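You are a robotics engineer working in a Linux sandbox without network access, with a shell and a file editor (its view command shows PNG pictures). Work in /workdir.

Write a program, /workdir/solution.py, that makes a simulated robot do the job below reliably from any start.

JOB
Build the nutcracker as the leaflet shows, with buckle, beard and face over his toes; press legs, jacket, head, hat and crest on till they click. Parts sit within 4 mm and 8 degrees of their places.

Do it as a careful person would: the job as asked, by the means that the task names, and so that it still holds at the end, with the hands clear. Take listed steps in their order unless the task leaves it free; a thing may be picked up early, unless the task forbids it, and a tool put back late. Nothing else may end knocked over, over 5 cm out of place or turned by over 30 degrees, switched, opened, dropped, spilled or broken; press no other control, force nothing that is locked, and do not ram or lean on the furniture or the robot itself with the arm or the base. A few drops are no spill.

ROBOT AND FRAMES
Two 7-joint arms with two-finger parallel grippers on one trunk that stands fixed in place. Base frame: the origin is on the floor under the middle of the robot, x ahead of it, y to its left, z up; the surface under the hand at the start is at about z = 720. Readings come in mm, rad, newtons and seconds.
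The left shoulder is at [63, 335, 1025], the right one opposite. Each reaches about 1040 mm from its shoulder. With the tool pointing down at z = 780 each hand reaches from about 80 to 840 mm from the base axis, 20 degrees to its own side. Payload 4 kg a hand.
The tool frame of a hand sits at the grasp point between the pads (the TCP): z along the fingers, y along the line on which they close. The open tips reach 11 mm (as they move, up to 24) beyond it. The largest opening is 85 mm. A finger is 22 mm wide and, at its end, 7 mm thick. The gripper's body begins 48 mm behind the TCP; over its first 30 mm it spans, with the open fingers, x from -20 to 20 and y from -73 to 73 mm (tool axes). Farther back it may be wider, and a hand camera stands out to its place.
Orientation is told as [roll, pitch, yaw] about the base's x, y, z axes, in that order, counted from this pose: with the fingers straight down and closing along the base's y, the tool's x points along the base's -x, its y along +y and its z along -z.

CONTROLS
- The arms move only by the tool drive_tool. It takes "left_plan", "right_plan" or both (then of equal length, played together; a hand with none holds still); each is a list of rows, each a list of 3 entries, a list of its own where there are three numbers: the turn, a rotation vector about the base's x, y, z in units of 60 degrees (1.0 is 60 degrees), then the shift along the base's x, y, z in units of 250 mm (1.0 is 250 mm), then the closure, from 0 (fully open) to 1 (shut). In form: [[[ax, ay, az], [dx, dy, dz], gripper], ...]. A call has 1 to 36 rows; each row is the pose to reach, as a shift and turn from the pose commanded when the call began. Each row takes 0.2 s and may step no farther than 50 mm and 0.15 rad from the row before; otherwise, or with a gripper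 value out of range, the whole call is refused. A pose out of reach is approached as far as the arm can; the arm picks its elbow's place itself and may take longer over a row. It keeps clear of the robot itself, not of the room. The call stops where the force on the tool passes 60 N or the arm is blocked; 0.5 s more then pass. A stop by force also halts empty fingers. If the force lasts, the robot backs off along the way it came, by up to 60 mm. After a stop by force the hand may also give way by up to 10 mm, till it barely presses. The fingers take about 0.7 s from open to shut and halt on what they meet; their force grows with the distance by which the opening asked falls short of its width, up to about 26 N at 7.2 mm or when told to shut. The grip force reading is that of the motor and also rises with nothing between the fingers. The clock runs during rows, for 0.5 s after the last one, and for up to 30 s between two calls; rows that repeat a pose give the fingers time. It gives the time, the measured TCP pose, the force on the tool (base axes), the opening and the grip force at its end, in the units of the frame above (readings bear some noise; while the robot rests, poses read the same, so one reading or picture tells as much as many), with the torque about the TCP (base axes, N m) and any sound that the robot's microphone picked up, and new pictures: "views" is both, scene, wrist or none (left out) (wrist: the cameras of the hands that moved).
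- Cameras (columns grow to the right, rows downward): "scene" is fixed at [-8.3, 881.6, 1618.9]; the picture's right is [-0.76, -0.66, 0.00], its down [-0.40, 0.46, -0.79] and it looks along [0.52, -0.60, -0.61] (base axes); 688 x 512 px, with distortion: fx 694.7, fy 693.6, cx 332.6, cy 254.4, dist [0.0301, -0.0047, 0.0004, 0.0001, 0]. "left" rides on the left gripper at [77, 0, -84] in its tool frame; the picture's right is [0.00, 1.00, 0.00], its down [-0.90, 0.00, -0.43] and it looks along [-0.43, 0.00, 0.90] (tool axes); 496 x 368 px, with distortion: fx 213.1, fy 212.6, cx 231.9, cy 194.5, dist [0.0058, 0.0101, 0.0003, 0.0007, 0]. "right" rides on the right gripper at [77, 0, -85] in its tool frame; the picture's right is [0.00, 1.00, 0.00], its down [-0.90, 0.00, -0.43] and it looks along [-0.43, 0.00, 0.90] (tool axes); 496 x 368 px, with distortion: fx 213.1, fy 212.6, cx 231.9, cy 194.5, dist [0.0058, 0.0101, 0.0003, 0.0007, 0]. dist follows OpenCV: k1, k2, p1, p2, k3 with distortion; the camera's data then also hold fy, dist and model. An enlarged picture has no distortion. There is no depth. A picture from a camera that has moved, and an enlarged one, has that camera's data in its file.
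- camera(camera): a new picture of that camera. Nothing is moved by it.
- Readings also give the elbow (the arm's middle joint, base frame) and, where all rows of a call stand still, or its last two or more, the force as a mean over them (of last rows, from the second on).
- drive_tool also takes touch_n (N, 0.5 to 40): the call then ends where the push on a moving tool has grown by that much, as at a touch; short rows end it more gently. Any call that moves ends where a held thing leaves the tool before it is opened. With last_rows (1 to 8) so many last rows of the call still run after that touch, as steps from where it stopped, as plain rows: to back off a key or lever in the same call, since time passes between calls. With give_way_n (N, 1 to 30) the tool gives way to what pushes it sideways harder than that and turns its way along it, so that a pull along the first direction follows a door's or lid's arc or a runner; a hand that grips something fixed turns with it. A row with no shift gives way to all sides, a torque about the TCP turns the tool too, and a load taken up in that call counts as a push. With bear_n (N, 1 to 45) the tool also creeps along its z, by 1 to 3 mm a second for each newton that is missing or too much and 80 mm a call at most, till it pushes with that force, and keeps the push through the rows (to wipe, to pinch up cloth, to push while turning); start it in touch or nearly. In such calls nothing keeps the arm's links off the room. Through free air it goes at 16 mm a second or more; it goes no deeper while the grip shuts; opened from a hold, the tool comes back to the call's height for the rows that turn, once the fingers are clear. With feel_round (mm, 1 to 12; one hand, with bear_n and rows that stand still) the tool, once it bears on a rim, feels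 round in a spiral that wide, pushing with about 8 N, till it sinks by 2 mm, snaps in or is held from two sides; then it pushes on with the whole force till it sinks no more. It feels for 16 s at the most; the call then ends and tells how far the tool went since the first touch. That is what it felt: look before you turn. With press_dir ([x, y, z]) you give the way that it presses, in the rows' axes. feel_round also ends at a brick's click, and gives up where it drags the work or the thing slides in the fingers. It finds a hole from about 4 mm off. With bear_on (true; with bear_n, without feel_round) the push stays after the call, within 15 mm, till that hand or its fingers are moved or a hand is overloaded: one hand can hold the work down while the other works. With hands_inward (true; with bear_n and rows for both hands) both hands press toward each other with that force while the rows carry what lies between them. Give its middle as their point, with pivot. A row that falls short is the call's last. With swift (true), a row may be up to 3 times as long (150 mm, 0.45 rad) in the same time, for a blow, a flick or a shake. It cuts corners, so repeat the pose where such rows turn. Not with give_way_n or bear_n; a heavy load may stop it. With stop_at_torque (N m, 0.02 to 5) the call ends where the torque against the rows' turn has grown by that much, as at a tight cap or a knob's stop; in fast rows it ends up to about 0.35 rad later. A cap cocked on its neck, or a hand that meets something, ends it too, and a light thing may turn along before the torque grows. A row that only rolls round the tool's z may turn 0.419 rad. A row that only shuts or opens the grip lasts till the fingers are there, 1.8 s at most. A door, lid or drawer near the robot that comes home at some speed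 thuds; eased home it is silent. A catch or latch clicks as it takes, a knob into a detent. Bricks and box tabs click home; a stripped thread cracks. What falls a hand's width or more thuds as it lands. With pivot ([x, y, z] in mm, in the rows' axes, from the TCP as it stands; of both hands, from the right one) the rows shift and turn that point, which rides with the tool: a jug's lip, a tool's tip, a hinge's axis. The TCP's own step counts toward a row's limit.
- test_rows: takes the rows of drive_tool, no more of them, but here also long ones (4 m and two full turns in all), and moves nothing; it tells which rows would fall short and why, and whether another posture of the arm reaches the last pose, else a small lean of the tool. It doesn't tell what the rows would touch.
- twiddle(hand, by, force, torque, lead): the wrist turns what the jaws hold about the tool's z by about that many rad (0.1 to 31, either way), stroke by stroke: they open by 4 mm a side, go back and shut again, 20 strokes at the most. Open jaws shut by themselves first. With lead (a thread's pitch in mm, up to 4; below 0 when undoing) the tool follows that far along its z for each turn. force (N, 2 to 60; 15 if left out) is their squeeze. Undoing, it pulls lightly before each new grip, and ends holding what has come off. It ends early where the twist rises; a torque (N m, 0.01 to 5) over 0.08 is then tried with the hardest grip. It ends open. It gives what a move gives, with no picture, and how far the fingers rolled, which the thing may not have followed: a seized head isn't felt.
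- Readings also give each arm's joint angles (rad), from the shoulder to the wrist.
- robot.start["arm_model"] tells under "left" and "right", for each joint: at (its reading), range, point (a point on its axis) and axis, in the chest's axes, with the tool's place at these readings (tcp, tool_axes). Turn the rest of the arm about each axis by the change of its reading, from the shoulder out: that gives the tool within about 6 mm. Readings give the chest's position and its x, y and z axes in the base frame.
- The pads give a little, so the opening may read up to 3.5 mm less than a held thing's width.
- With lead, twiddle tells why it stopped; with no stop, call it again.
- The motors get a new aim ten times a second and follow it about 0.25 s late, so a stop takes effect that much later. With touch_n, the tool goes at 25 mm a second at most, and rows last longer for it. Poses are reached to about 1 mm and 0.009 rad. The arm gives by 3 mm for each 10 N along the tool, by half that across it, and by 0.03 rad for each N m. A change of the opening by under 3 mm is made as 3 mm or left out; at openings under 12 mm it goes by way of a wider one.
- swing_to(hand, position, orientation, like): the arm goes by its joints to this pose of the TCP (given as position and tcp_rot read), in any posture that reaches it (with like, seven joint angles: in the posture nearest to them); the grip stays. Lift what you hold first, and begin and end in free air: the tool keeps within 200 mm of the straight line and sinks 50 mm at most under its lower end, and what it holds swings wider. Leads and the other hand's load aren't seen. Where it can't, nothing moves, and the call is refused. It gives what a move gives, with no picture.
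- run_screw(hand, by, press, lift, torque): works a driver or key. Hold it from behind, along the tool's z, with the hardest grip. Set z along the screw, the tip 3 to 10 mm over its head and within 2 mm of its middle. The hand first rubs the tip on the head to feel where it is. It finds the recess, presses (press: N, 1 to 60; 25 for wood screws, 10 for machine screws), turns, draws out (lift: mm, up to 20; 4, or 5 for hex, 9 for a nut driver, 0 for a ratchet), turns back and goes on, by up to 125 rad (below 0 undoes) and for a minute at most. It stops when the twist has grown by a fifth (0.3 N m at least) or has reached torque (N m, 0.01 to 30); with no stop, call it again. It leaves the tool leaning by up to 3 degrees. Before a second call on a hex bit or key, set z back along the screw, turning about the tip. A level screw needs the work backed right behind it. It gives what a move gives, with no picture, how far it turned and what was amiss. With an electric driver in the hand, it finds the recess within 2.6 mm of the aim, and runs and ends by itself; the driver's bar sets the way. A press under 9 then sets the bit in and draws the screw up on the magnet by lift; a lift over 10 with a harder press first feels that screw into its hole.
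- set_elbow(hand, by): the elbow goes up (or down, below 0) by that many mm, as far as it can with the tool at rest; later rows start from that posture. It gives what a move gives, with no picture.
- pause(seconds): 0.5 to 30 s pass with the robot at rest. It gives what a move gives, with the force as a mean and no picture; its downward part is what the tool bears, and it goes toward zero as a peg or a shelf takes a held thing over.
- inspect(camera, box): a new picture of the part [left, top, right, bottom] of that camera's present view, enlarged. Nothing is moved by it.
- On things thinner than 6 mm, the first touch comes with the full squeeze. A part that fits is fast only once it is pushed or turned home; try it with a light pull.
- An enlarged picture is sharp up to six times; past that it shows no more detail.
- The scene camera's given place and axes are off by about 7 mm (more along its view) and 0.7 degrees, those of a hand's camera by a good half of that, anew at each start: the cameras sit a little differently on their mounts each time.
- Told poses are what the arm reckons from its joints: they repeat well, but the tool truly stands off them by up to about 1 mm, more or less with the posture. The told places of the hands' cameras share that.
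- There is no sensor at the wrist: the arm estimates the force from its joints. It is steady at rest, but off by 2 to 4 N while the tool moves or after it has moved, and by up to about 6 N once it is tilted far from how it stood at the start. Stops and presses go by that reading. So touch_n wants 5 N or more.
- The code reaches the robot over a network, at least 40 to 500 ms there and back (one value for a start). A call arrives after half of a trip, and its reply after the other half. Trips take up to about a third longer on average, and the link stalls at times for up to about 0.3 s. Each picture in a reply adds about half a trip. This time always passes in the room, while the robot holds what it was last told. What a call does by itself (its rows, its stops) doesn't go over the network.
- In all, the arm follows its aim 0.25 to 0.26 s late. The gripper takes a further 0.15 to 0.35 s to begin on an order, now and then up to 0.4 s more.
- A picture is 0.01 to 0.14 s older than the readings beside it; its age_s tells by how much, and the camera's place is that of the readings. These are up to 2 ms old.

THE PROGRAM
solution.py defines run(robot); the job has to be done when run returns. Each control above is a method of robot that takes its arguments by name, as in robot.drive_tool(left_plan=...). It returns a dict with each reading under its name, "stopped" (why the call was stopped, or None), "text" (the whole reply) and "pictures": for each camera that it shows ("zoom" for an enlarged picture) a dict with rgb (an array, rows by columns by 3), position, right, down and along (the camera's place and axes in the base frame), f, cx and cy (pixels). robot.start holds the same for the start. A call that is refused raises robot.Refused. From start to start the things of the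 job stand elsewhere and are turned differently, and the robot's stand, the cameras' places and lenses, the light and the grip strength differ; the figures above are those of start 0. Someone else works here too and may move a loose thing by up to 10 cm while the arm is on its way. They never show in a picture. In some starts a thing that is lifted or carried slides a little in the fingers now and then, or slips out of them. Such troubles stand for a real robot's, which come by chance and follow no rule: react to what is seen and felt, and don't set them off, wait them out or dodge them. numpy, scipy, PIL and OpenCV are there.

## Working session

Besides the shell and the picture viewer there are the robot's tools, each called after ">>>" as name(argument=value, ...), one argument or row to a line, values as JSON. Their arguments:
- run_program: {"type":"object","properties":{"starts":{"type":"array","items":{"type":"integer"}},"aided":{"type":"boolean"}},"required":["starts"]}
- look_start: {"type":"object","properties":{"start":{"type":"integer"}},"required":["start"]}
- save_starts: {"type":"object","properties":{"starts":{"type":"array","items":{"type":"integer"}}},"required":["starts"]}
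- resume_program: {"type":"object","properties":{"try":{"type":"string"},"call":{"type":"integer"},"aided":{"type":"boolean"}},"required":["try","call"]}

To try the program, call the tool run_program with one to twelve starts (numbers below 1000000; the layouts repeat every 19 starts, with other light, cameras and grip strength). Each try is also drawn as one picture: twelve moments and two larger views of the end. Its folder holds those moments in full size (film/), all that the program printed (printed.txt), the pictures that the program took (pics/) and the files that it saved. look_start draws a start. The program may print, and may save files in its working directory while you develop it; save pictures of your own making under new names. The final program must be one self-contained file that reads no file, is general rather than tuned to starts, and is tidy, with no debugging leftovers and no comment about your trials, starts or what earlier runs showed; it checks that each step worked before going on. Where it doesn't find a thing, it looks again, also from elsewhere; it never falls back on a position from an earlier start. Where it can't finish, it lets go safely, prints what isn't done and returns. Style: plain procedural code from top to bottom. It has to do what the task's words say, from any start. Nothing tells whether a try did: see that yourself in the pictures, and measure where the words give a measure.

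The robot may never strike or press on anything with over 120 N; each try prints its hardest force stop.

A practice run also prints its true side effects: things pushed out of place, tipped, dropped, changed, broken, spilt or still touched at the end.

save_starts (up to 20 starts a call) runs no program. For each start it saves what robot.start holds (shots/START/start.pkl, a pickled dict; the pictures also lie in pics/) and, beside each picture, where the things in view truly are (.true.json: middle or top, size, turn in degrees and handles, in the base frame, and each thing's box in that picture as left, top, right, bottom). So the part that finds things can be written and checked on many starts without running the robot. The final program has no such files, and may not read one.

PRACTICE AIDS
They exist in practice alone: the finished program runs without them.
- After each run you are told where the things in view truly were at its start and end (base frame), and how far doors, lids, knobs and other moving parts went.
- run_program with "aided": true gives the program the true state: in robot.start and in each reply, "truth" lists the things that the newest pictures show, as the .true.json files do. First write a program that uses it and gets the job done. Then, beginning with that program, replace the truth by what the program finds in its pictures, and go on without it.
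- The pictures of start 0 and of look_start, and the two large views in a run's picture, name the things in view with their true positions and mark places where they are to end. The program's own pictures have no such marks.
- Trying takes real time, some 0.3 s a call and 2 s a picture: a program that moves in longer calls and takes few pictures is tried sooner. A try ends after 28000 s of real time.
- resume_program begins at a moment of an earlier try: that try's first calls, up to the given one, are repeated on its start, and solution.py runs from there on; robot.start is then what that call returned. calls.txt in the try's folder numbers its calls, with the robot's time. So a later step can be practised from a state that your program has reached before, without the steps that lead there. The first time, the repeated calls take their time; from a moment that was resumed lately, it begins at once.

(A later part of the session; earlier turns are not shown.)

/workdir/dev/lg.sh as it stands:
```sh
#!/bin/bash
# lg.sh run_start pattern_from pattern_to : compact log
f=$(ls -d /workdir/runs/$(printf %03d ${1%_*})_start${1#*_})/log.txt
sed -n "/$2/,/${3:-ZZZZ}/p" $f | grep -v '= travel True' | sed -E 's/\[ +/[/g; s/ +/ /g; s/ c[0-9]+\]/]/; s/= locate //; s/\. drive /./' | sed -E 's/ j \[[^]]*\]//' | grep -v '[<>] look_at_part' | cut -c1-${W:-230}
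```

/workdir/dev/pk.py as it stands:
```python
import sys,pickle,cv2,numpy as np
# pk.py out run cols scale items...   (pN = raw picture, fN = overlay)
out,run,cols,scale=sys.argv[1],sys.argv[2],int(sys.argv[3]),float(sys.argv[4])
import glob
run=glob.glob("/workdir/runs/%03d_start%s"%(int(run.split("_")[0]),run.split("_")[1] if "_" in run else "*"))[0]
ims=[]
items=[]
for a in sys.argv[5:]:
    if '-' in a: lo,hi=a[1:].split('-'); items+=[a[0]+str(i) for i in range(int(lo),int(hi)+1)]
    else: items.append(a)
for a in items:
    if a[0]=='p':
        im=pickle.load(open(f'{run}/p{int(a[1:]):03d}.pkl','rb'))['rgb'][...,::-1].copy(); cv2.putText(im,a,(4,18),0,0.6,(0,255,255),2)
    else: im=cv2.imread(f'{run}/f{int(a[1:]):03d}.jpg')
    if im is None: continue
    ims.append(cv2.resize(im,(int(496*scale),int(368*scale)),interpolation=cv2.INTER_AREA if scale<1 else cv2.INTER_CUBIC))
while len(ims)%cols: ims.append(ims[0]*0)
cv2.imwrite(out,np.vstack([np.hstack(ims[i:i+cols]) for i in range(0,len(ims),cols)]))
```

>>> run_program(
  starts=[440,441,442,443,444,445,446,447,448,449,450,451],
  aided=true,
)

```text
start 440: the program ran to its end; ended at 683 s after 388 calls; force stops 0; side effects: none; picture: runs/056_start440/film.png
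truly, at the start (base frame, mm): nutcracker plinth middle [640.0, 36.0, 738.0], turned 61.0 degrees; coat skirt middle [643.0, -105.0, 746.0], turned 15.0 degrees; buckled belt middle [733.0, 363.0, 746.0], turned -96.0 degrees; sleeved arm middle [796.0, 279.0, 795.0], turned -96.0 degrees; sleeved arm middle [803.0, 342.0, 795.0], turned 84.0 degrees; parade staff middle [674.0, 364.0, 810.0], turned -96.0 degrees; booted leg middle [634.0, 268.0, 780.0], turned -96.0 degrees; booted leg middle [693.0, 261.0, 780.0], turned -96.0 degrees; braided jacket middle [577.0, -205.0, 758.0], turned -90.0 degrees; painted head middle [669.0, -366.0, 746.0], turned -129.0 degrees; tall hat middle [778.0, -337.0, 744.0], turned -108.0 degrees; hat crest middle [608.0, -292.0, 729.0], turned -170.0 degrees; nutcracker leaflet middle [833.0, -38.0, 853.0], turned -91.0 degrees; nutcracker parts board middle [725.0, 318.0, 775.0], turned -96.0 degrees
truly, at the end (base frame, mm): nutcracker plinth middle [640.0, 36.0, 738.0], turned 61.0 degrees; coat skirt middle [640.0, 36.0, 838.0], turned 60.0 degrees; buckled belt middle [641.0, 36.0, 846.0], turned 60.0 degrees; sleeved arm middle [624.0, 9.0, 874.0], turned -120.0 degrees; sleeved arm middle [656.0, 63.0, 874.0], turned 60.0 degrees; parade staff middle [639.0, -17.0, 813.0], turned -61.0 degrees; booted leg middle [647.0, 49.0, 784.0], turned -180.0 degrees; booted leg middle [633.0, 23.0, 784.0], turned 59.0 degrees; braided jacket middle [636.0, 38.0, 890.0], turned 60.0 degrees; painted head middle [643.0, 34.0, 944.0], turned 59.0 degrees; tall hat middle [640.0, 36.0, 984.0], turned -64.0 degrees; hat crest middle [641.0, 36.0, 1014.0], turned -90.0 degrees
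The nutcracker is built.

start 441: the program ran to its end; ended at 684 s after 403 calls; force stops 0; side effects: none; picture: runs/056_start441/film.png
truly, at the start (base frame, mm): nutcracker plinth middle [679.0, 127.0, 738.0], turned 82.0 degrees; coat skirt middle [682.0, -10.0, 746.0], turned -165.0 degrees; buckled belt middle [682.0, 457.0, 746.0], turned -85.0 degrees; sleeved arm middle [761.0, 388.0, 795.0], turned -85.0 degrees; sleeved arm middle [755.0, 451.0, 795.0], turned 95.0 degrees; parade staff middle [624.0, 447.0, 810.0], turned -85.0 degrees; booted leg middle [604.0, 344.0, 780.0], turned -85.0 degrees; booted leg middle [664.0, 350.0, 780.0], turned -85.0 degrees; braided jacket middle [592.0, -128.0, 747.0], turned -118.0 degrees; painted head middle [818.0, -272.0, 746.0], turned 3.0 degrees; tall hat middle [689.0, -169.0, 744.0], turned 83.0 degrees; hat crest middle [879.0, -201.0, 729.0], turned -175.0 degrees; nutcracker parts board middle [683.0, 412.0, 775.0], turned -85.0 degrees
truly, at the end (base frame, mm): nutcracker plinth middle [680.0, 127.0, 738.0], turned 81.0 degrees; coat skirt middle [680.0, 127.0, 838.0], turned -100.0 degrees; buckled belt middle [681.0, 127.0, 846.0], turned 80.0 degrees; sleeved arm middle [686.0, 158.0, 874.0], turned 78.0 degrees; sleeved arm middle [673.0, 96.0, 874.0], turned -102.0 degrees; parade staff middle [700.0, 79.0, 813.0], turned 57.0 degrees; booted leg middle [682.0, 141.0, 784.0], turned 170.0 degrees; booted leg middle [678.0, 113.0, 784.0], turned -84.0 degrees; braided jacket middle [675.0, 128.0, 890.0], turned 78.0 degrees; painted head middle [683.0, 126.0, 944.0], turned 78.0 degrees; tall hat middle [680.0, 127.0, 984.0], turned 89.0 degrees; hat crest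 middle [680.0, 127.0, 1013.0], turned -87.0 degrees; nutcracker parts board middle [683.0, 412.0, 775.0], turned -85.0 degrees
The nutcracker is built.

start 442: the program ran to its end; ended at 751 s after 385 calls; force stops 0; side effects: none; picture: runs/056_start442/film.png
truly, at the start (base frame, mm): nutcracker plinth middle [653.0, 155.0, 738.0], turned 93.0 degrees; coat skirt middle [707.0, -48.0, 746.0], turned -92.0 degrees; buckled belt middle [664.0, 387.0, 746.0], turned -90.0 degrees; sleeved arm middle [735.0, 311.0, 795.0], turned -90.0 degrees; sleeved arm middle [735.0, 374.0, 795.0], turned 90.0 degrees; parade staff middle [605.0, 383.0, 810.0], turned -90.0 degrees; booted leg middle [575.0, 283.0, 780.0], turned -90.0 degrees; booted leg middle [635.0, 282.0, 780.0], turned -90.0 degrees; braided jacket middle [621.0, -408.0, 747.0], turned -157.0 degrees; painted head middle [624.0, -92.0, 746.0], turned -108.0 degrees; tall hat middle [798.0, -313.0, 744.0], turned 137.0 degrees; hat crest middle [675.0, -292.0, 729.0], turned 64.0 degrees; nutcracker parts board middle [660.0, 342.0, 775.0], turned -90.0 degrees
truly, at the end (base frame, mm): nutcracker plinth middle [653.0, 155.0, 738.0], turned 93.0 degrees; coat skirt middle [653.0, 155.0, 838.0], turned -86.0 degrees; buckled belt middle [654.0, 155.0, 846.0], turned 94.0 degrees; sleeved arm middle [651.0, 186.0, 874.0], turned 94.0 degrees; sleeved arm middle [655.0, 123.0, 874.0], turned -86.0 degrees; parade staff middle [684.0, 109.0, 812.0], turned -88.0 degrees; booted leg middle [653.0, 169.0, 784.0], turned -178.0 degrees; booted leg middle [654.0, 140.0, 784.0], turned -87.0 degrees; braided jacket middle [649.0, 154.0, 890.0], turned 94.0 degrees; painted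 head middle [657.0, 155.0, 944.0], turned 94.0 degrees; tall hat middle [653.0, 155.0, 984.0], turned -175.0 degrees; hat crest middle [653.0, 156.0, 1014.0], turned -84.0 degrees; nutcracker parts board middle [660.0, 342.0, 775.0], turned -90.0 degrees
The nutcracker is built.

start 443: the program ran to its end; ended at 977 s after 481 calls; force stops 0; side effects: none; picture: runs/056_start443/film.png
truly, at the start (base frame, mm): nutcracker plinth middle [640.0, 123.0, 738.0], turned 113.0 degrees; coat skirt middle [635.0, -15.0, 746.0], turned -122.0 degrees; buckled belt middle [697.0, 510.0, 746.0], turned -100.0 degrees; sleeved arm middle [753.0, 422.0, 795.0], turned -100.0 degrees; sleeved arm middle [765.0, 485.0, 795.0], turned 80.0 degrees; parade staff middle [638.0, 516.0, 810.0], turned -100.0 degrees; booted leg middle [591.0, 423.0, 780.0], turned -100.0 degrees; booted leg middle [650.0, 412.0, 780.0], turned -100.0 degrees; braided jacket middle [669.0, -176.0, 747.0], turned 101.0 degrees; painted head middle [562.0, -283.0, 746.0], turned -160.0 degrees; tall hat middle [810.0, -160.0, 744.0], turned -115.0 degrees; hat crest middle [697.0, -346.0, 729.0], turned -153.0 degrees; nutcracker parts board middle [685.0, 467.0, 775.0], turned -100.0 degrees
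truly, at the end (base frame, mm): nutcracker plinth middle [640.0, 123.0, 738.0], turned 113.0 degrees; coat skirt middle [640.0, 123.0, 838.0], turned -69.0 degrees; buckled belt middle [642.0, 124.0, 846.0], turned 111.0 degrees; sleeved arm middle [629.0, 153.0, 874.0], turned 111.0 degrees; sleeved arm middle [652.0, 94.0, 874.0], turned -69.0 degrees; parade staff middle [681.0, 91.0, 813.0], turned 40.0 degrees; booted leg middle [635.0, 136.0, 784.0], turned -172.0 degrees; booted leg middle [646.0, 110.0, 784.0], turned -97.0 degrees; braided jacket middle [636.0, 122.0, 890.0], turned 111.0 degrees; painted head middle [644.0, 125.0, 944.0], turned 111.0 degrees; tall hat middle [640.0, 124.0, 984.0], turned -170.0 degrees; nutcracker parts board middle [685.0, 467.0, 775.0], turned -100.0 degrees
The jacket slipped out of the right hand.
The jacket slipped out of the right hand.
The nutcracker is built.

start 444: the program ran to its end; ended at 640 s after 401 calls; force stops 0; side effects: none; picture: runs/056_start444/film.png
truly, at the start (base frame, mm): nutcracker plinth middle [667.0, 135.0, 738.0], turned -64.0 degrees; coat skirt middle [666.0, -279.0, 746.0], turned -128.0 degrees; buckled belt middle [706.0, 415.0, 746.0], turned -106.0 degrees; sleeved arm middle [754.0, 322.0, 795.0], turned -106.0 degrees; sleeved arm middle [771.0, 383.0, 795.0], turned 74.0 degrees; parade staff middle [649.0, 427.0, 810.0], turned -106.0 degrees; booted leg middle [592.0, 339.0, 780.0], turned -106.0 degrees; booted leg middle [650.0, 322.0, 780.0], turned -106.0 degrees; braided jacket middle [662.0, -110.0, 747.0], turned 118.0 degrees; painted head middle [703.0, -470.0, 746.0], turned 43.0 degrees; tall hat middle [778.0, -299.0, 744.0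], turned -56.0 degrees; hat crest middle [751.0, -387.0, 729.0], turned 22.0 degrees; nutcracker parts board middle [690.0, 373.0, 775.0], turned -106.0 degrees; nutcracker leaflet middle [866.0, 13.0, 853.0], turned -88.0 degrees
truly, at the end (base frame, mm): nutcracker plinth middle [668.0, 135.0, 738.0], turned -64.0 degrees; coat skirt middle [668.0, 135.0, 838.0], turned -65.0 degrees; buckled belt middle [667.0, 135.0, 846.0], turned -65.0 degrees; sleeved arm middle [654.0, 164.0, 874.0], turned 115.0 degrees; sleeved arm middle [681.0, 106.0, 874.0], turned -65.0 degrees; parade staff middle [622.0, 165.0, 812.0], turned -18.0 degrees; booted leg middle [674.0, 122.0, 784.0], turned -139.0 degrees; booted leg middle [661.0, 148.0, 784.0], turned -139.0 degrees; braided jacket middle [672.0, 137.0, 890.0], turned -65.0 degrees; painted head middle [664.0, 134.0, 944.0], turned -65.0 degrees; tall hat middle [667.0, 135.0, 984.0], turned -46.0 degrees; hat crest middle [667.0, 135.0, 1013.0], turned -95.0 degrees; nutcracker parts board middle [690.0, 373.0, 775.0], turned -106.0 degrees
The nutcracker is built.

start 445: the program ran to its end; ended at 675 s after 397 calls; force stops 0; side effects: none; picture: runs/056_start445/film.png
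truly, at the start (base frame, mm): nutcracker plinth middle [641.0, 129.0, 738.0], turned 24.0 degrees; coat skirt middle [906.0, -220.0, 746.0], turned 13.0 degrees; buckled belt middle [661.0, 469.0, 746.0], turned -85.0 degrees; sleeved arm middle [739.0, 399.0, 795.0], turned -85.0 degrees; sleeved arm middle [734.0, 463.0, 795.0], turned 95.0 degrees; parade staff middle [603.0, 459.0, 810.0], turned -85.0 degrees; booted leg middle [583.0, 356.0, 780.0], turned -85.0 degrees; booted leg middle [643.0, 362.0, 780.0], turned -85.0 degrees; braided jacket middle [575.0, -185.0, 747.0], turned 115.0 degrees; painted head middle [613.0, -313.0, 746.0], turned 147.0 degrees; tall hat middle [576.0, -12.0, 744.0], turned 66.0 degrees; hat crest middle [745.0, -239.0, 729.0], turned -142.0 degrees; nutcracker parts board middle [662.0, 424.0, 775.0], turned -85.0 degrees; nutcracker leaflet middle [846.0, 56.0, 853.0], turned -89.0 degrees
truly, at the end (base frame, mm): nutcracker plinth middle [641.0, 129.0, 738.0], turned 24.0 degrees; coat skirt middle [641.0, 128.0, 838.0], turned 23.0 degrees; buckled belt middle [641.0, 127.0, 846.0], turned 24.0 degrees; sleeved arm middle [612.0, 116.0, 874.0], turned -156.0 degrees; sleeved arm middle [670.0, 141.0, 874.0], turned 24.0 degrees; parade staff middle [609.0, 84.0, 812.0], turned 69.0 degrees; booted leg middle [654.0, 135.0, 784.0], turned -37.0 degrees; booted leg middle [627.0, 123.0, 784.0], turned -111.0 degrees; braided jacket middle [639.0, 133.0, 890.0], turned 24.0 degrees; painted head middle [642.0, 125.0, 944.0], turned 23.0 degrees; tall hat middle [641.0, 128.0, 984.0], turned 44.0 degrees; hat crest middle [641.0, 128.0, 1013.0], turned -84.0 degrees; nutcracker parts board middle [662.0, 424.0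, 775.0], turned -85.0 degrees
The nutcracker is built.

start 446: the program ran to its end; ended at 679 s after 411 calls; force stops 0; side effects: none; picture: runs/056_start446/film.png
truly, at the start (base frame, mm): nutcracker plinth middle [646.0, 75.0, 738.0], turned 4.0 degrees; coat skirt middle [798.0, -258.0, 746.0], turned 172.0 degrees; buckled belt middle [710.0, 435.0, 746.0], turned -98.0 degrees; sleeved arm middle [770.0, 349.0, 795.0], turned -98.0 degrees; sleeved arm middle [779.0, 412.0, 795.0], turned 82.0 degrees; parade staff middle [651.0, 438.0, 810.0], turned -98.0 degrees; booted leg middle [608.0, 343.0, 780.0], turned -98.0 degrees; booted leg middle [667.0, 335.0, 780.0], turned -98.0 degrees; braided jacket middle [703.0, -365.0, 747.0], turned 94.0 degrees; painted head middle [587.0, -158.0, 746.0], turned 113.0 degrees; tall hat middle [697.0, -144.0, 744.0], turned 170.0 degrees; hat crest middle [643.0, -240.0, 729.0], turned -90.0 degrees; nutcracker parts board middle [700.0, 391.0, 775.0], turned -98.0 degrees; nutcracker leaflet middle [864.0, 30.0, 853.0], turned -90.0 degrees
truly, at the end (base frame, mm): nutcracker plinth middle [646.0, 75.0, 738.0], turned 4.0 degrees; coat skirt middle [647.0, 76.0, 838.0], turned -175.0 degrees; buckled belt middle [647.0, 74.0, 846.0], turned 4.0 degrees; sleeved arm middle [615.0, 73.0, 874.0], turned -175.0 degrees; sleeved arm middle [678.0, 78.0, 874.0], turned 5.0 degrees; parade staff middle [602.0, 44.0, 812.0], turned 53.0 degrees; booted leg middle [661.0, 76.0, 784.0], turned -71.0 degrees; booted leg middle [632.0, 74.0, 784.0], turned -130.0 degrees; braided jacket middle [646.0, 80.0, 890.0], turned 5.0 degrees; painted head middle [647.0, 72.0, 944.0], turned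 4.0 degrees; tall hat middle [647.0, 76.0, 984.0], turned 144.0 degrees; hat crest middle [647.0, 76.0, 1013.0], turned -89.0 degrees; nutcracker parts board middle [700.0, 391.0, 775.0], turned -98.0 degrees
The nutcracker is built.

start 447: the program ran to its end; ended at 689 s after 405 calls; force stops 0; side effects: none; picture: runs/056_start447/film.png
truly, at the start (base frame, mm): nutcracker plinth middle [646.0, 93.0, 738.0], turned 68.0 degrees; coat skirt middle [570.0, -130.0, 746.0], turned -141.0 degrees; buckled belt middle [691.0, 488.0, 746.0], turned -92.0 degrees; sleeved arm middle [759.0, 409.0, 795.0], turned -92.0 degrees; sleeved arm middle [762.0, 472.0, 795.0], turned 88.0 degrees; parade staff middle [632.0, 485.0, 810.0], turned -92.0 degrees; booted leg middle [598.0, 386.0, 780.0], turned -92.0 degrees; booted leg middle [658.0, 384.0, 780.0], turned -92.0 degrees; braided jacket middle [874.0, -242.0, 747.0], turned -126.0 degrees; painted head middle [668.0, -250.0, 746.0], turned -44.0 degrees; tall hat middle [681.0, -75.0, 744.0], turned 28.0 degrees; hat crest middle [806.0, -181.0, 729.0], turned 100.0 degrees; nutcracker parts board middle [686.0, 443.0, 775.0], turned -92.0 degrees; nutcracker leaflet middle [869.0, 78.0, 853.0], turned -91.0 degrees
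truly, at the end (base frame, mm): nutcracker plinth middle [646.0, 93.0, 738.0], turned 68.0 degrees; coat skirt middle [646.0, 93.0, 838.0], turned -112.0 degrees; buckled belt middle [646.0, 92.0, 846.0], turned 68.0 degrees; sleeved arm middle [634.0, 63.0, 874.0], turned -112.0 degrees; sleeved arm middle [657.0, 122.0, 874.0], turned 68.0 degrees; parade staff middle [654.0, 38.0, 812.0], turned 38.0 degrees; booted leg middle [652.0, 106.0, 784.0], turned 156.0 degrees; booted leg middle [640.0, 79.0, 784.0], turned -98.0 degrees; braided jacket middle [641.0, 95.0, 890.0], turned 68.0 degrees; painted head middle [649.0, 92.0, 944.0], turned 69.0 degrees; tall hat middle [646.0, 93.0, 984.0], turned -53.0 degrees; hat crest middle [646.0, 93.0, 1014.0], turned -122.0 degrees; nutcracker parts board middle [686.0, 443.0, 775.0], turned -92.0 degrees
The nutcracker is built.

start 448: the program ran to its end; ended at 844 s after 424 calls; force stops 0; side effects: none; picture: runs/056_start448/film.png
truly, at the start (base frame, mm): nutcracker plinth middle [651.0, 182.0, 738.0], turned -96.0 degrees; coat skirt middle [702.0, 21.0, 746.0], turned -63.0 degrees; buckled belt middle [667.0, 515.0, 746.0], turned -78.0 degrees; sleeved arm middle [753.0, 455.0, 795.0], turned -78.0 degrees; sleeved arm middle [740.0, 517.0, 795.0], turned 102.0 degrees; parade staff middle [611.0, 498.0, 810.0], turned -78.0 degrees; booted leg middle [602.0, 394.0, 780.0], turned -78.0 degrees; booted leg middle [661.0, 406.0, 780.0], turned -78.0 degrees; braided jacket middle [587.0, -72.0, 747.0], turned 69.0 degrees; painted head middle [671.0, -228.0, 746.0], turned -58.0 degrees; tall hat middle [836.0, -210.0, 744.0], turned -105.0 degrees; hat crest middle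 [717.0, -82.0, 729.0], turned 27.0 degrees
truly, at the end (base frame, mm): nutcracker plinth middle [652.0, 182.0, 738.0], turned -96.0 degrees; coat skirt middle [652.0, 181.0, 838.0], turned -97.0 degrees; buckled belt middle [650.0, 182.0, 846.0], turned -97.0 degrees; sleeved arm middle [648.0, 150.0, 874.0], turned -97.0 degrees; sleeved arm middle [656.0, 213.0, 874.0], turned 83.0 degrees; parade staff middle [630.0, 229.0, 813.0], turned -50.0 degrees; booted leg middle [650.0, 167.0, 784.0], turned -141.0 degrees; booted leg middle [653.0, 196.0, 784.0], turned -109.0 degrees; braided jacket middle [656.0, 181.0, 890.0], turned -97.0 degrees; painted head middle [648.0, 182.0, 944.0], turned -98.0 degrees; tall hat middle [652.0, 181.0, 984.0], turned -6.0 degrees; hat crest middle [652.0, 181.0, 1013.0], turned -79.0 degrees; nutcracker parts board middle [673.0, 470.0, 775.0], turned -78.0 degrees
The skirt slipped out of the left hand.
The nutcracker is built.

start 449: the program ran to its end; ended at 1140 s after 537 calls; force stops 0; side effects: nc arm1 on the floor; nc head on the floor; picture: runs/056_start449/film.png
truly, at the start (base frame, mm): nutcracker plinth middle [664.0, 26.0, 738.0], turned -81.0 degrees; coat skirt middle [615.0, 196.0, 746.0], turned -77.0 degrees; buckled belt middle [692.0, 429.0, 746.0], turned -82.0 degrees; sleeved arm middle [774.0, 363.0, 795.0], turned -82.0 degrees; sleeved arm middle [765.0, 426.0, 795.0], turned 98.0 degrees; parade staff middle [635.0, 416.0, 810.0], turned -82.0 degrees; booted leg middle [619.0, 312.0, 780.0], turned -82.0 degrees; booted leg middle [679.0, 321.0, 780.0], turned -82.0 degrees; braided jacket middle [718.0, -390.0, 747.0], turned -139.0 degrees; painted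 head middle [662.0, -160.0, 746.0], turned 75.0 degrees; tall hat middle [808.0, -234.0, 744.0], turned 14.0 degrees; hat crest middle [825.0, -320.0, 729.0], turned 174.0 degrees; nutcracker parts board middle [695.0, 384.0, 775.0], turned -82.0 degrees; nutcracker leaflet middle [866.0, 30.0, 853.0], turned -91.0 degrees
truly, at the end (base frame, mm): nutcracker plinth middle [665.0, 26.0, 738.0], turned -82.0 degrees; coat skirt middle [572.0, 7.0, 750.0], turned -67.0 degrees; buckled belt middle [564.0, 5.0, 748.0], turned -67.0 degrees; sleeved arm middle [545.0, -36.0, 734.0], turned -67.0 degrees; sleeved arm middle [739.0, -62.0, 10.0], turned 61.0 degrees; parade staff middle [635.0, 416.0, 810.0], turned -82.0 degrees; booted leg middle [667.0, 12.0, 784.0], turned -127.0 degrees; booted leg middle [663.0, 40.0, 784.0], turned -112.0 degrees; braided jacket middle [525.0, -16.0, 755.0], turned -67.0 degrees; painted head middle [723.0, -901.0, 24.0], turned 152.0 degrees; tall hat middle [808.0, -234.0, 744.0], turned 14.0 degrees; hat crest middle [825.0, -320.0, 729.0], turned 174.0 degrees; nutcracker parts board middle [695.0, 384.0, 775.0], turned -82.0 degrees
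The jacket slipped out of the right hand.
The head slipped out of the right hand.
Stopped: the head is nowhere to be seen. Not done: head, hat, crest, staff.

start 450: the program ran to its end; ended at 699 s after 452 calls; force stops 0; side effects: none; picture: runs/056_start450/film.png
truly, at the start (base frame, mm): nutcracker plinth middle [654.0, 76.0, 738.0], turned 41.0 degrees; coat skirt middle [723.0, -174.0, 746.0], turned -2.0 degrees; buckled belt middle [699.0, 403.0, 746.0], turned -81.0 degrees; sleeved arm middle [781.0, 338.0, 795.0], turned -81.0 degrees; sleeved arm middle [771.0, 401.0, 795.0], turned 99.0 degrees; parade staff middle [642.0, 389.0, 810.0], turned -81.0 degrees; booted leg middle [627.0, 286.0, 780.0], turned -81.0 degrees; booted leg middle [686.0, 295.0, 780.0], turned -81.0 degrees; braided jacket middle [629.0, -111.0, 747.0], turned -122.0 degrees; painted head middle [601.0, -353.0, 746.0], turned 139.0 degrees; tall hat middle [630.0, -204.0, 744.0], turned -115.0 degrees; hat crest middle [768.0, -290.0, 729.0], turned 163.0 degrees; nutcracker parts board middle [702.0, 358.0, 775.0], turned -81.0 degrees
truly, at the end (base frame, mm): nutcracker plinth middle [655.0, 75.0, 738.0], turned 41.0 degrees; coat skirt middle [654.0, 75.0, 838.0], turned -140.0 degrees; buckled belt middle [655.0, 74.0, 846.0], turned 40.0 degrees; sleeved arm middle [678.0, 96.0, 874.0], turned 40.0 degrees; sleeved arm middle [630.0, 55.0, 874.0], turned -140.0 degrees; parade staff middle [637.0, 24.0, 812.0], turned -50.0 degrees; booted leg middle [643.0, 66.0, 784.0], turned -5.0 degrees; booted leg middle [666.0, 85.0, 784.0], turned -110.0 degrees; braided jacket middle [651.0, 79.0, 890.0], turned 40.0 degrees; painted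 head middle [656.0, 73.0, 944.0], turned 40.0 degrees; tall hat middle [654.0, 75.0, 984.0], turned -119.0 degrees; hat crest middle [654.0, 75.0, 1013.0], turned -111.0 degrees
The nutcracker is built.

start 451: the program ran to its end; ended at 697 s after 394 calls; force stops 0; side effects: none; picture: runs/056_start451/film.png
truly, at the start (base frame, mm): nutcracker plinth middle [646.0, 34.0, 738.0], turned -140.0 degrees; coat skirt middle [672.0, -127.0, 746.0], turned -20.0 degrees; buckled belt middle [713.0, 414.0, 746.0], turned -96.0 degrees; sleeved arm middle [776.0, 330.0, 795.0], turned -96.0 degrees; sleeved arm middle [782.0, 393.0, 795.0], turned 84.0 degrees; parade staff middle [654.0, 415.0, 810.0], turned -96.0 degrees; booted leg middle [613.0, 319.0, 780.0], turned -96.0 degrees; booted leg middle [673.0, 312.0, 780.0], turned -96.0 degrees; braided jacket middle [585.0, -245.0, 747.0], turned 96.0 degrees; painted head middle [643.0, -409.0, 746.0], turned 2.0 degrees; tall hat middle [897.0, -294.0, 744.0], turned -66.0 degrees; hat crest middle [737.0, -258.0, 729.0], turned 9.0 degrees
truly, at the end (base frame, mm): nutcracker plinth middle [647.0, 34.0, 738.0], turned -140.0 degrees; coat skirt middle [647.0, 34.0, 838.0], turned -139.0 degrees; buckled belt middle [646.0, 35.0, 846.0], turned -139.0 degrees; sleeved arm middle [623.0, 14.0, 874.0], turned -140.0 degrees; sleeved arm middle [671.0, 55.0, 874.0], turned 40.0 degrees; parade staff middle [664.0, 89.0, 813.0], turned -94.0 degrees; booted leg middle [636.0, 25.0, 784.0], turned 161.0 degrees; booted leg middle [658.0, 43.0, 784.0], turned -125.0 degrees; braided jacket middle [650.0, 30.0, 890.0], turned -140.0 degrees; painted head middle [645.0, 37.0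, 944.0], turned -139.0 degrees; tall hat middle [647.0, 34.0, 984.0], turned -56.0 degrees; hat crest middle [647.0, 34.0, 1013.0], turned -82.0 degrees
The nutcracker is built.
```

```bash
cd /workdir && W=190 dev/lg.sh 56_449 'fit_part head' | grep -v -E '\] ?\.[lr] [0-9]+ \[' | head -70
```

```text
[285 t432] > fit_part head
[285 t432] = plan head right w47.9 lean0 tilt 12 at [660. -158.9 755.6] goal 0 end [663.9 26.4 916.8][0. 0. -81.2]
[285 t432] > take head
[285 t432] > park left
[291 t444] f90 p82 head q0.85 e0.91 c0.76 n3 [658.8 -158.4 720.3][-0.1 -0.3 75.1] ERR [-1.4 1. -0.2] yaw 0 tilt 0/0
[291 t444] f91 p82 head q0.85 e0.91 c0.76 n39 [658.8 -158.4 720.3][-0.1 -0.3 75.2] ERR [-1.4 1. -0.2] yaw 0 tilt 0/0
[292 t444] .r 16 {'touch_n': 10} [659.7 -159.3 755.9] F [-0.5 1.1 -1.2] gap 62.4 
[293 t450] f92 p83 head q0.88 e0.90 c0.85 n3 [658.9 -158.2 720.1][-0.1 -0.2 75.4] ERR [-1.3 1.2 -0.4] yaw 0 tilt 0/0
[296 t456] . pause l 0 {'seconds': 1} [429.5 600.1 999.9] F [0.4 -0.2 -2.3] gap 36.0 
[297 t457] f93 p84 head q0.42 e0.34 c0.57 n1 [659.8 -159.2 751.6][-0.1 -0.3 75.4] ERR [-0.3 1.2 32.1] yaw 4 tilt 0/0
[297 t457] f94 p84 head q0.56 e0.45 c0.78 n170 [653.3 -155.7 733.2][15.5 -4.3 74.9] ERR [-0.6 1.2 12.2] yaw 4 tilt 16/0
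[297 t457] f95 p84 head q0.61 e0.51 c0.79 n96 [660. -161.5 732.1][7.2 -1.4 74.4] ERR [3. -2.5 12.1] yaw 3 tilt 7/0
[297 t457] = look_at_load False hold [-6. -0.1 -35.8][-11.5 3. -74.8]
[297 t457] = plan head right w48.0 lean0 tilt 12 at [662.4 26.6 953. ] goal 0 end [663.9 26.4 916.8][0. 0. -81.2]
[297 t457] > put_on right head False
[300 t468] > holds_steady right
[301 t468] f96 p85 head q0.44 e0.37 c0.57 n1 [691.7 16.5 961.3][0.2 0.2 -80.4] ERR [1.7 1. 31.8] yaw 5 tilt 0/1
[301 t468] f97 p85 head q0.52 e0.45 c0.65 n170 [689.6 17. 943.6][-4.3 2. -81.8] ERR [1.8 1. 14.2] yaw 3 tilt 5/1
[301 t468] f98 p85 head q0.55 e0.50 c0.65 n96 [675.8 20.3 950.4][-18.6 6. -80.2] ERR [-5.3 3.8 20. ] yaw 5 tilt 19/1
[301 t468] = look_at_load False hold [-6. -0.1 -35.8][-11.5 3. -74.8]
[301 t468] > put_aside right
[304 t472] . pause l 0 {'seconds': 1} [429.5 600.1 999.9] F [1.2 2.2 -1.7] gap 36.0 ['heard: thud, thud']
[304 t473] = travel False right
[307 t476] .r 18 {'touch_n': 7.5} [695.8 -324.3 754.3] F [0.3 1.7 -0.8] gap 0.0 
[310 t484] .r 18 {'touch_n': 7.5} [695.4 -99.2 754.7] F [0.2 1.8 -1.8] gap 0.0 
[315 t500] .r 18 {'touch_n': 7.5} [669.4 -199.4 754.3] F [-0.5 0.8 -0.5] gap 0.0 
[319 t508] .r 18 {'touch_n': 7.5} [695.2 -324.3 755.1] F [-1.5 2.2 -1.1] gap 0.0 
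[322 t515] .r 18 {'touch_n': 7.5} [695.8 -99.4 754.7] F [-0.8 2.9 -2. ] gap 0.0 
[326 t529] .r 18 {'touch_n': 7.5} [670.8 -200.4 753.7] F [1.2 2.2 0.3] gap 0.0 
[329 t535] .r 18 {'touch_n': 7.5} [695.7 -324.7 754.5] F [-0.2 3.5 -0.7] gap 0.0 
[333 t548] .r 18 {'touch_n': 7.5} [670.3 -199.7 754.9] F [1.2 0.7 -1.7] gap 0.0 
[336 t554] .r 18 {'touch_n': 7.5} [695. -324.9 754.7] F [-1.1 1.8 -1. ] gap 0.0 
[339 t562] .r 18 {'touch_n': 7.5} [694.4 -99.1 754.4] F [-2.1 2.7 -2.7] gap 0.0 
[343 t573] .r 18 {'touch_n': 7.5} [670.3 -199.5 754.6] F [-0.1 1.8 -0.4] gap 0.0 
[346 t579] .r 18 {'touch_n': 7.5} [695. -325.3 754.4] F [-1.1 1.2 -0.5] gap 0.0 
[349 t589] .r 18 {'touch_n': 7.5} [669.9 -199.8 753.8] F [-1.4 2.5 -0.8] gap 0.0 
[352 t596] .r 18 {'touch_n': 7.5} [694.6 -325.1 754. ] F [-2.1 3.1 -1. ] gap 0.0 
[355 t603] .r 18 {'touch_n': 7.5} [694.6 -100.4 755. ] F [1.2 2.5 -1.5] gap 0.0 
[358 t611] .r 18 {'touch_n': 7.5} [670.4 -200.6 754.7] F [-2.3 4.1 -1.8] gap 0.0 
[361 t618] .r 18 {'touch_n': 7.5} [694.9 -324.6 754.4] F [0.8 0.7 -1.6] gap 0.0 
[364 t625] .r 18 {'touch_n': 7.5} [669.3 -200.4 754.8] F [-0.1 1.3 -2.1] gap 0.0 
[367 t632] .r 18 {'touch_n': 7.5} [694.4 -324.9 754.3] F [-0.7 1.9 -1.2] gap 0.0 
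[371 t643] .r 18 {'touch_n': 7.5} [670.7 -199.9 769.3] F [0.8 1.9 -1.2] gap 0.0 
[374 t650] .r 18 {'touch_n': 7.5} [695.8 -324.7 768.7] F [-0.1 1.2 -0.9] gap 0.0 
[379 t665] .r 18 {'touch_n': 7.5} [669.8 -199.3 769.2] F [-0.4 -0.2 -2.3] gap 0.0 
[382 t671] .r 18 {'touch_n': 7.5} [695.3 -324.9 769.6] F [0.1 1.6 -1.3] gap 0.0 
[386 t680] .r 18 {'touch_n': 7.5} [695.8 -100. 769.1] F [0.6 2.8 -1.5] gap 0.0 
[390 t694] .r 18 {'touch_n': 7.5} [670.2 -200.1 769.7] F [1.5 0.8 -3. ] gap 0.0 
[393 t700] .r 18 {'touch_n': 7.5} [695.9 -325.2 769. ] F [1.5 1.8 -0.2] gap 0.0 
[398 t714] .r 18 {'touch_n': 7.5} [669.8 -200.2 769.6] F [-1.4 1.5 -2.5] gap 0.0 
[401 t720] .r 18 {'touch_n': 7.5} [694.4 -324.2 770.2] F [-0.1 3. -3.3] gap 0.0 
[404 t727] .r 18 {'touch_n': 7.5} [695.2 -99.8 769.2] F [0.5 3.4 -1.9] gap 0.0 
[409 t739] .r 18 {'touch_n': 7.5} [670.9 -200.5 769.6] F [0. 2.7 0.3] gap 0.0 
[413 t747] .r 18 {'touch_n': 7.5} [695.7 -325.1 769.7] F [-1.5 2.7 -1.8] gap 0.0 
[416 t756] .r 18 {'touch_n': 7.5} [669.9 -200.1 770. ] F [0.5 2.6 -0.1] gap 0.0 
[420 t764] .r 18 {'touch_n': 7.5} [694.9 -324.6 769.9] F [-1.3 1. -1.8] gap 0.0 
[423 t771] .r 18 {'touch_n': 7.5} [694.6 -99.8 770.1] F [-0.2 1.6 -3.9] gap 0.0 
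[426 t780] .r 18 {'touch_n': 7.5} [670. -200.7 769.9] F [-1.4 2.7 -2. ] gap 0.0 
[429 t786] .r 18 {'touch_n': 7.5} [694.4 -324.7 769.5] F [1.6 2. -0.4] gap 0.0 
[432 t794] .r 18 {'touch_n': 7.5} [669.7 -201. 769.9] F [-0.3 3.2 -0.9] gap 0.0 
[435 t800] .r 18 {'touch_n': 7.5} [695.1 -324.7 769.5] F [-2.1 2.4 -1.6] gap 0.0 
[438 t810] .r 18 {'touch_n': 7.5} [669.6 -210. 758.4] F [0.7 1.1 -6.3] gap 0.0 
[441 t816] .r 18 {'touch_n': 7.5} [695.1 -334.5 758.7] F [-0.6 0.7 -4.9] gap 0.0 
[444 t823] .r 18 {'touch_n': 7.5} [695.3 -109.7 759.1] F [0.1 1.6 -6.8] gap 0.0 
[447 t834] .r 18 {'touch_n': 7.5} [663.1 -192.4 759.7] F [1.3 2.8 -2.1] gap 0.0 
[450 t840] .r 18 {'touch_n': 7.5} [688.2 -317.9 758.2] F [-0.1 0.2 -2.2] gap 0.0 
[453 t853] .r 18 {'touch_n': 7.5} [663.1 -206.8 758.4] F [0.5 0.6 -5.6] gap 0.0 
[456 t859] .r 18 {'touch_n': 7.5} [688.1 -331.5 759.3] F [1.4 0.8 -6. ] gap 0.0 
[459 t870] .r 18 {'touch_n': 7.5} [662.8 195.5 763.2] F [0.2 3.5 -6.2] gap 0.0 ['the right wrist leant on something, up to 10 N']
[462 t879] .r 16 {'touch_n': 7.5} [688.5 -106.5 758.5] F [2.3 1.6 -6.3] gap 0.0 
```

View /workdir/runs/056_start449/film.png

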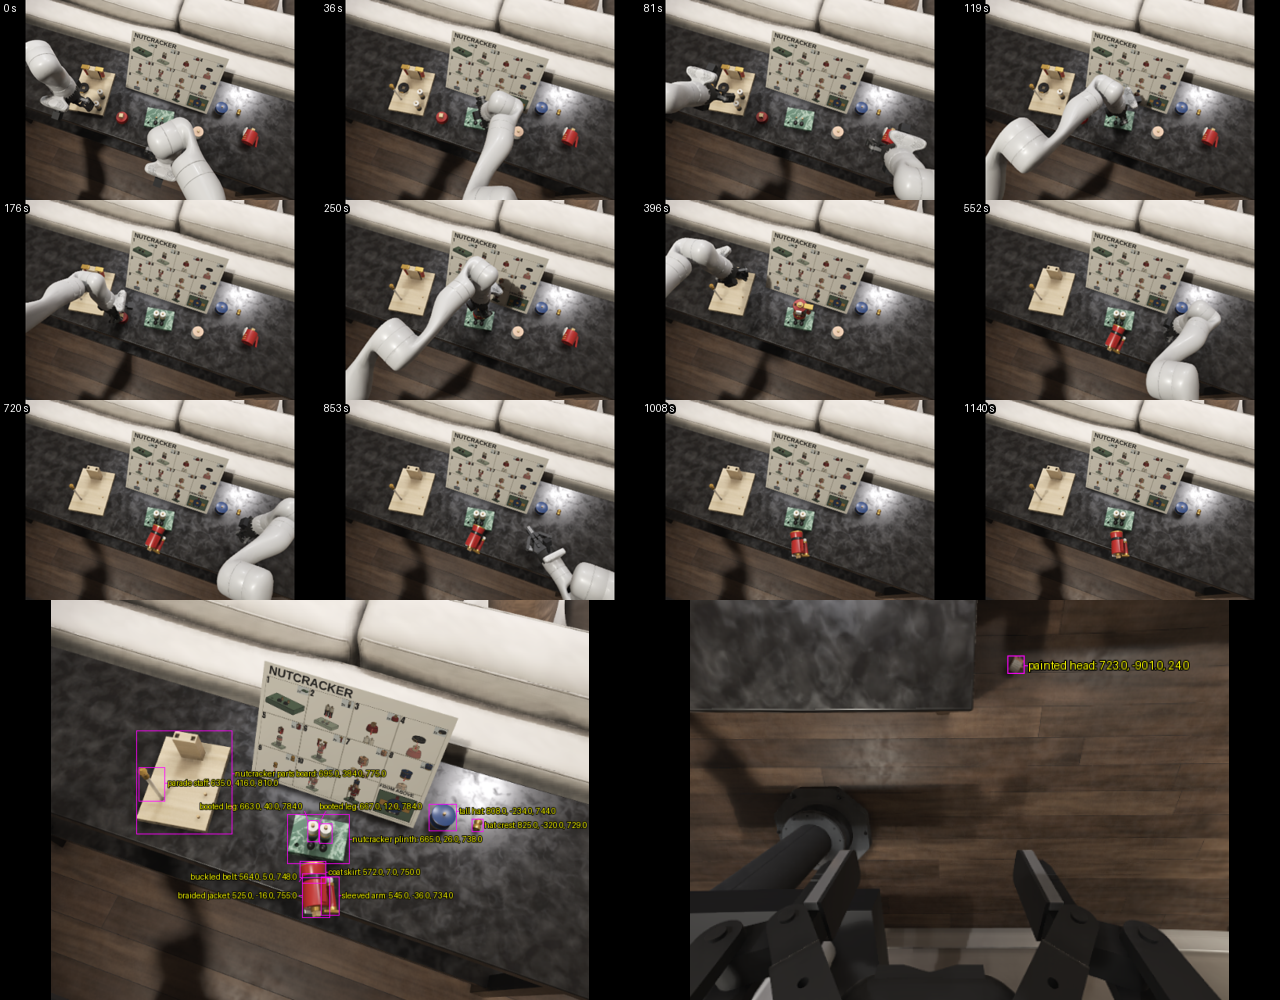

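```bash
cd /workdir && grep -E '^\[(29[2-9]|30[0-5]) ' runs/056_start449/log.txt | grep -v locate | cut -c1-260; python3 dev/pk.py /tmp/a.png 56_449 3 0.8 p83 p84 p85
```

```text
[292 t444 c106]   . drive r 16 {'touch_n': 10} [ 659.7 -159.3  755.9] F [-0.5  1.1 -1.2] gap 62.4 j [ 0.4  1.2  0.4  0.9 -0.5  1.3 -0.5] 
[292 t450 c106]   > look_at_part right head False
[293 t450 c107]   < look_at_part True
[294 t450 c107]   . drive r 1  [ 659.9 -159.5  756.4] F [-0.6  1.1 -1.4] gap 48.0 j [ 0.4  1.2  0.4  0.9 -0.5  1.3 -0.5] 
[295 t454 c107]   . drive r 6  [ 660.8 -160.2  787.9] F [-0.6  0.2  1.5] gap 12.0 j [ 0.4  1.1  0.4  0.9 -0.5  1.4 -0.5] ['stopped in row 6 (right hand): the held thing left the tool; the commanded pose is now the measured one']
[296 t456 c107]   . pause l 0 {'seconds': 1} [429.5 600.1 999.9] F [ 0.4 -0.2 -2.3] gap 36.0 j [-0.9  0.4 -0.3  1.6  0.   1.1  0.6] 
[297 t457 c109]   = look_at_load False hold [ -6.   -0.1 -35.8][-11.5   3.  -74.8]
[297 t457 c109]  = plan head right w48.0 lean0 tilt 12 at [662.4  26.6 953. ] goal 0 end [663.9  26.4 916.8][  0.    0.  -81.2]
[297 t457 c109]  > put_on right head False
[299 t457 c109]    . drive r 25  [ 640.5  -60.4 1005.8] F [-1.   2.1 -2.4] gap 12.0 j [ 0.5  0.8  0.1  0.8 -0.   1.4  1.6] 
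[300 t465 c109]    . drive r 14  [690.1  16.2 997.6] F [-2.6 -0.8  8.5] gap 12.0 j [ 0.5  1.  -0.1  0.4  0.2  1.6  2.5] 
[300 t468 c109]   = travel True right
[300 t468 c109]   > holds_steady right
[301 t468 c110]    = look_at_load False hold [ -6.   -0.1 -35.8][-11.5   3.  -74.8]
[301 t468 c110]    > put_aside right
[303 t468 c111]      . drive r 14  [679.  -99.  951.9] F [-1.2  3.1 -3.3] gap 0.0 j [ 0.4  0.8 -0.1  1.   0.2  1.2  2.5] ['heard: thud, thud', 'stopped in row 4 (right hand): the held thing left the tool; the commanded pose is now the measured one']
[304 t472 c111]      . pause l 0 {'seconds': 1} [429.5 600.1 999.9] F [ 1.2  2.2 -1.7] gap 36.0 j [-0.9  0.4 -0.3  1.6  0.   1.1  0.6] ['heard: thud, thud']
[304 t473 c111]     = travel False right
```

View /tmp/a.png

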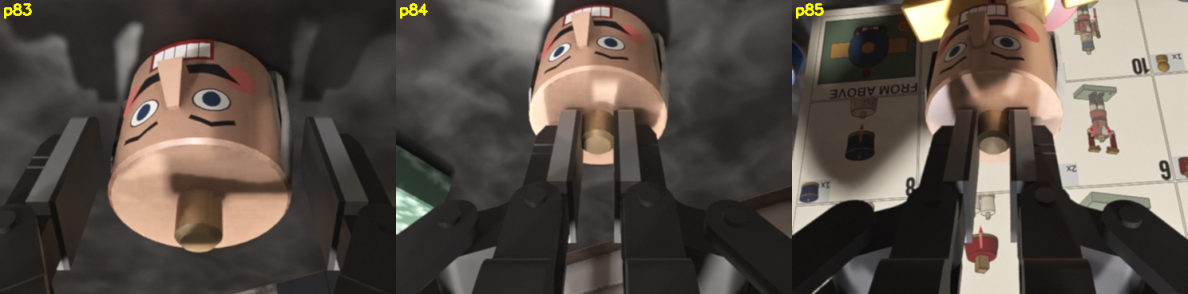

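```bash
cd /workdir && cat > dev/t_gap.py <<'E'
import re,sys,glob
n=0
for d in sorted(sum((glob.glob('/workdir/runs/'+g) for g in sys.argv[1:]),[])):
    try: L=open(d+'/log.txt').read().split('\n')
    except: continue
    part=None; w=None; h=None; fresh=False
    for i,l in enumerate(L):
        m=re.search(r'> fit_part (.*)',l)
        if m: part=m[1]
        m=re.search(r'\. drive (\w) (\d+) .* gap ([\d.]+)',l)
        if m: gap=float(m[3]); rows=int(m[2])
        if '> take' in l: fresh=True
        if '= look_at_load' in l:
            n+=1
            if fresh: w=gap
            if 'False' in l and gap>4 or (gap>4 and abs(gap-w)>3): print(d[-12:],l.split(']')[0],part,'first' if fresh else 'later',l.split()[5],'gap',w,gap)
            fresh=False
print(n)
E
python3 dev/t_gap.py '04[0-9]*' '05*'
```

```text
Traceback (most recent call last):
  File "/workdir/dev/t_gap.py", line 16, in <module>
    if 'False' in l and gap>4 or (gap>4 and abs(gap-w)>3): print(d[-12:],l.split(']')[0],part,'first' if fresh else 'later',l.split()[5],'gap',w,gap)
                                                ~~~^~
TypeError: unsupported operand type(s) for -: 'float' and 'NoneType'
```

```bash
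cd /workdir && sed -i 's/w=None; h=None/w=0; gap=0; h=None/' dev/t_gap.py && python3 dev/t_gap.py '04[0-9]*' '05*'
```

```text
043_start303 [163 t309 c11 skirt later True gap 0 18.0
043_start303 [166 t315 c14 skirt later True gap 0 18.0
044_start308 [84 t153 c37 leg 1 later False gap 24.4 36.5
044_start308 [201 t376 c65 belt later False gap 52.8 64.7
044_start309 [165 t256 c63 skirt later False gap 18.0 29.9
044_start310 [316 t474 c84 skirt later False gap 18.0 29.9
044_start310 [584 t932 c174 crest later False gap 18.7 30.3
044_start311 [116 t147 c40 leg 2 later False gap 24.1 36.4
044_start314 [84 t155 c43 leg 1 later False gap 24.4 36.8
044_start314 [229 t416 c70 skirt later False gap 17.9 29.9
048_start411 [208 t321 c65 jacket later True gap 66.4 61.5
048_start411 [211 t325 c65 jacket later True gap 66.4 61.5
048_start411 [223 t345 c68 jacket later True gap 66.4 61.1
048_start411 [233 t362 c72 jacket later True gap 66.4 59.6
048_start411 [238 t374 c74 jacket later True gap 66.4 59.6
054_start427 [271 t436 c95 jacket later False gap 66.1 14.0
054_start427 [434 t740 c164 hat first False gap 6.7 6.7
054_start427 [439 t755 c166 hat later False gap 6.7 6.7
054_start428 [329 t675 c229 arm 2 later False gap 20.5 19.1
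056_start443 [171 t302 c72 jacket first False gap 22.4 22.4
056_start449 [297 t457 c109 head first False gap 12.0 12.0
056_start449 [301 t468 c110 head later False gap 12.0 12.0
2112
```

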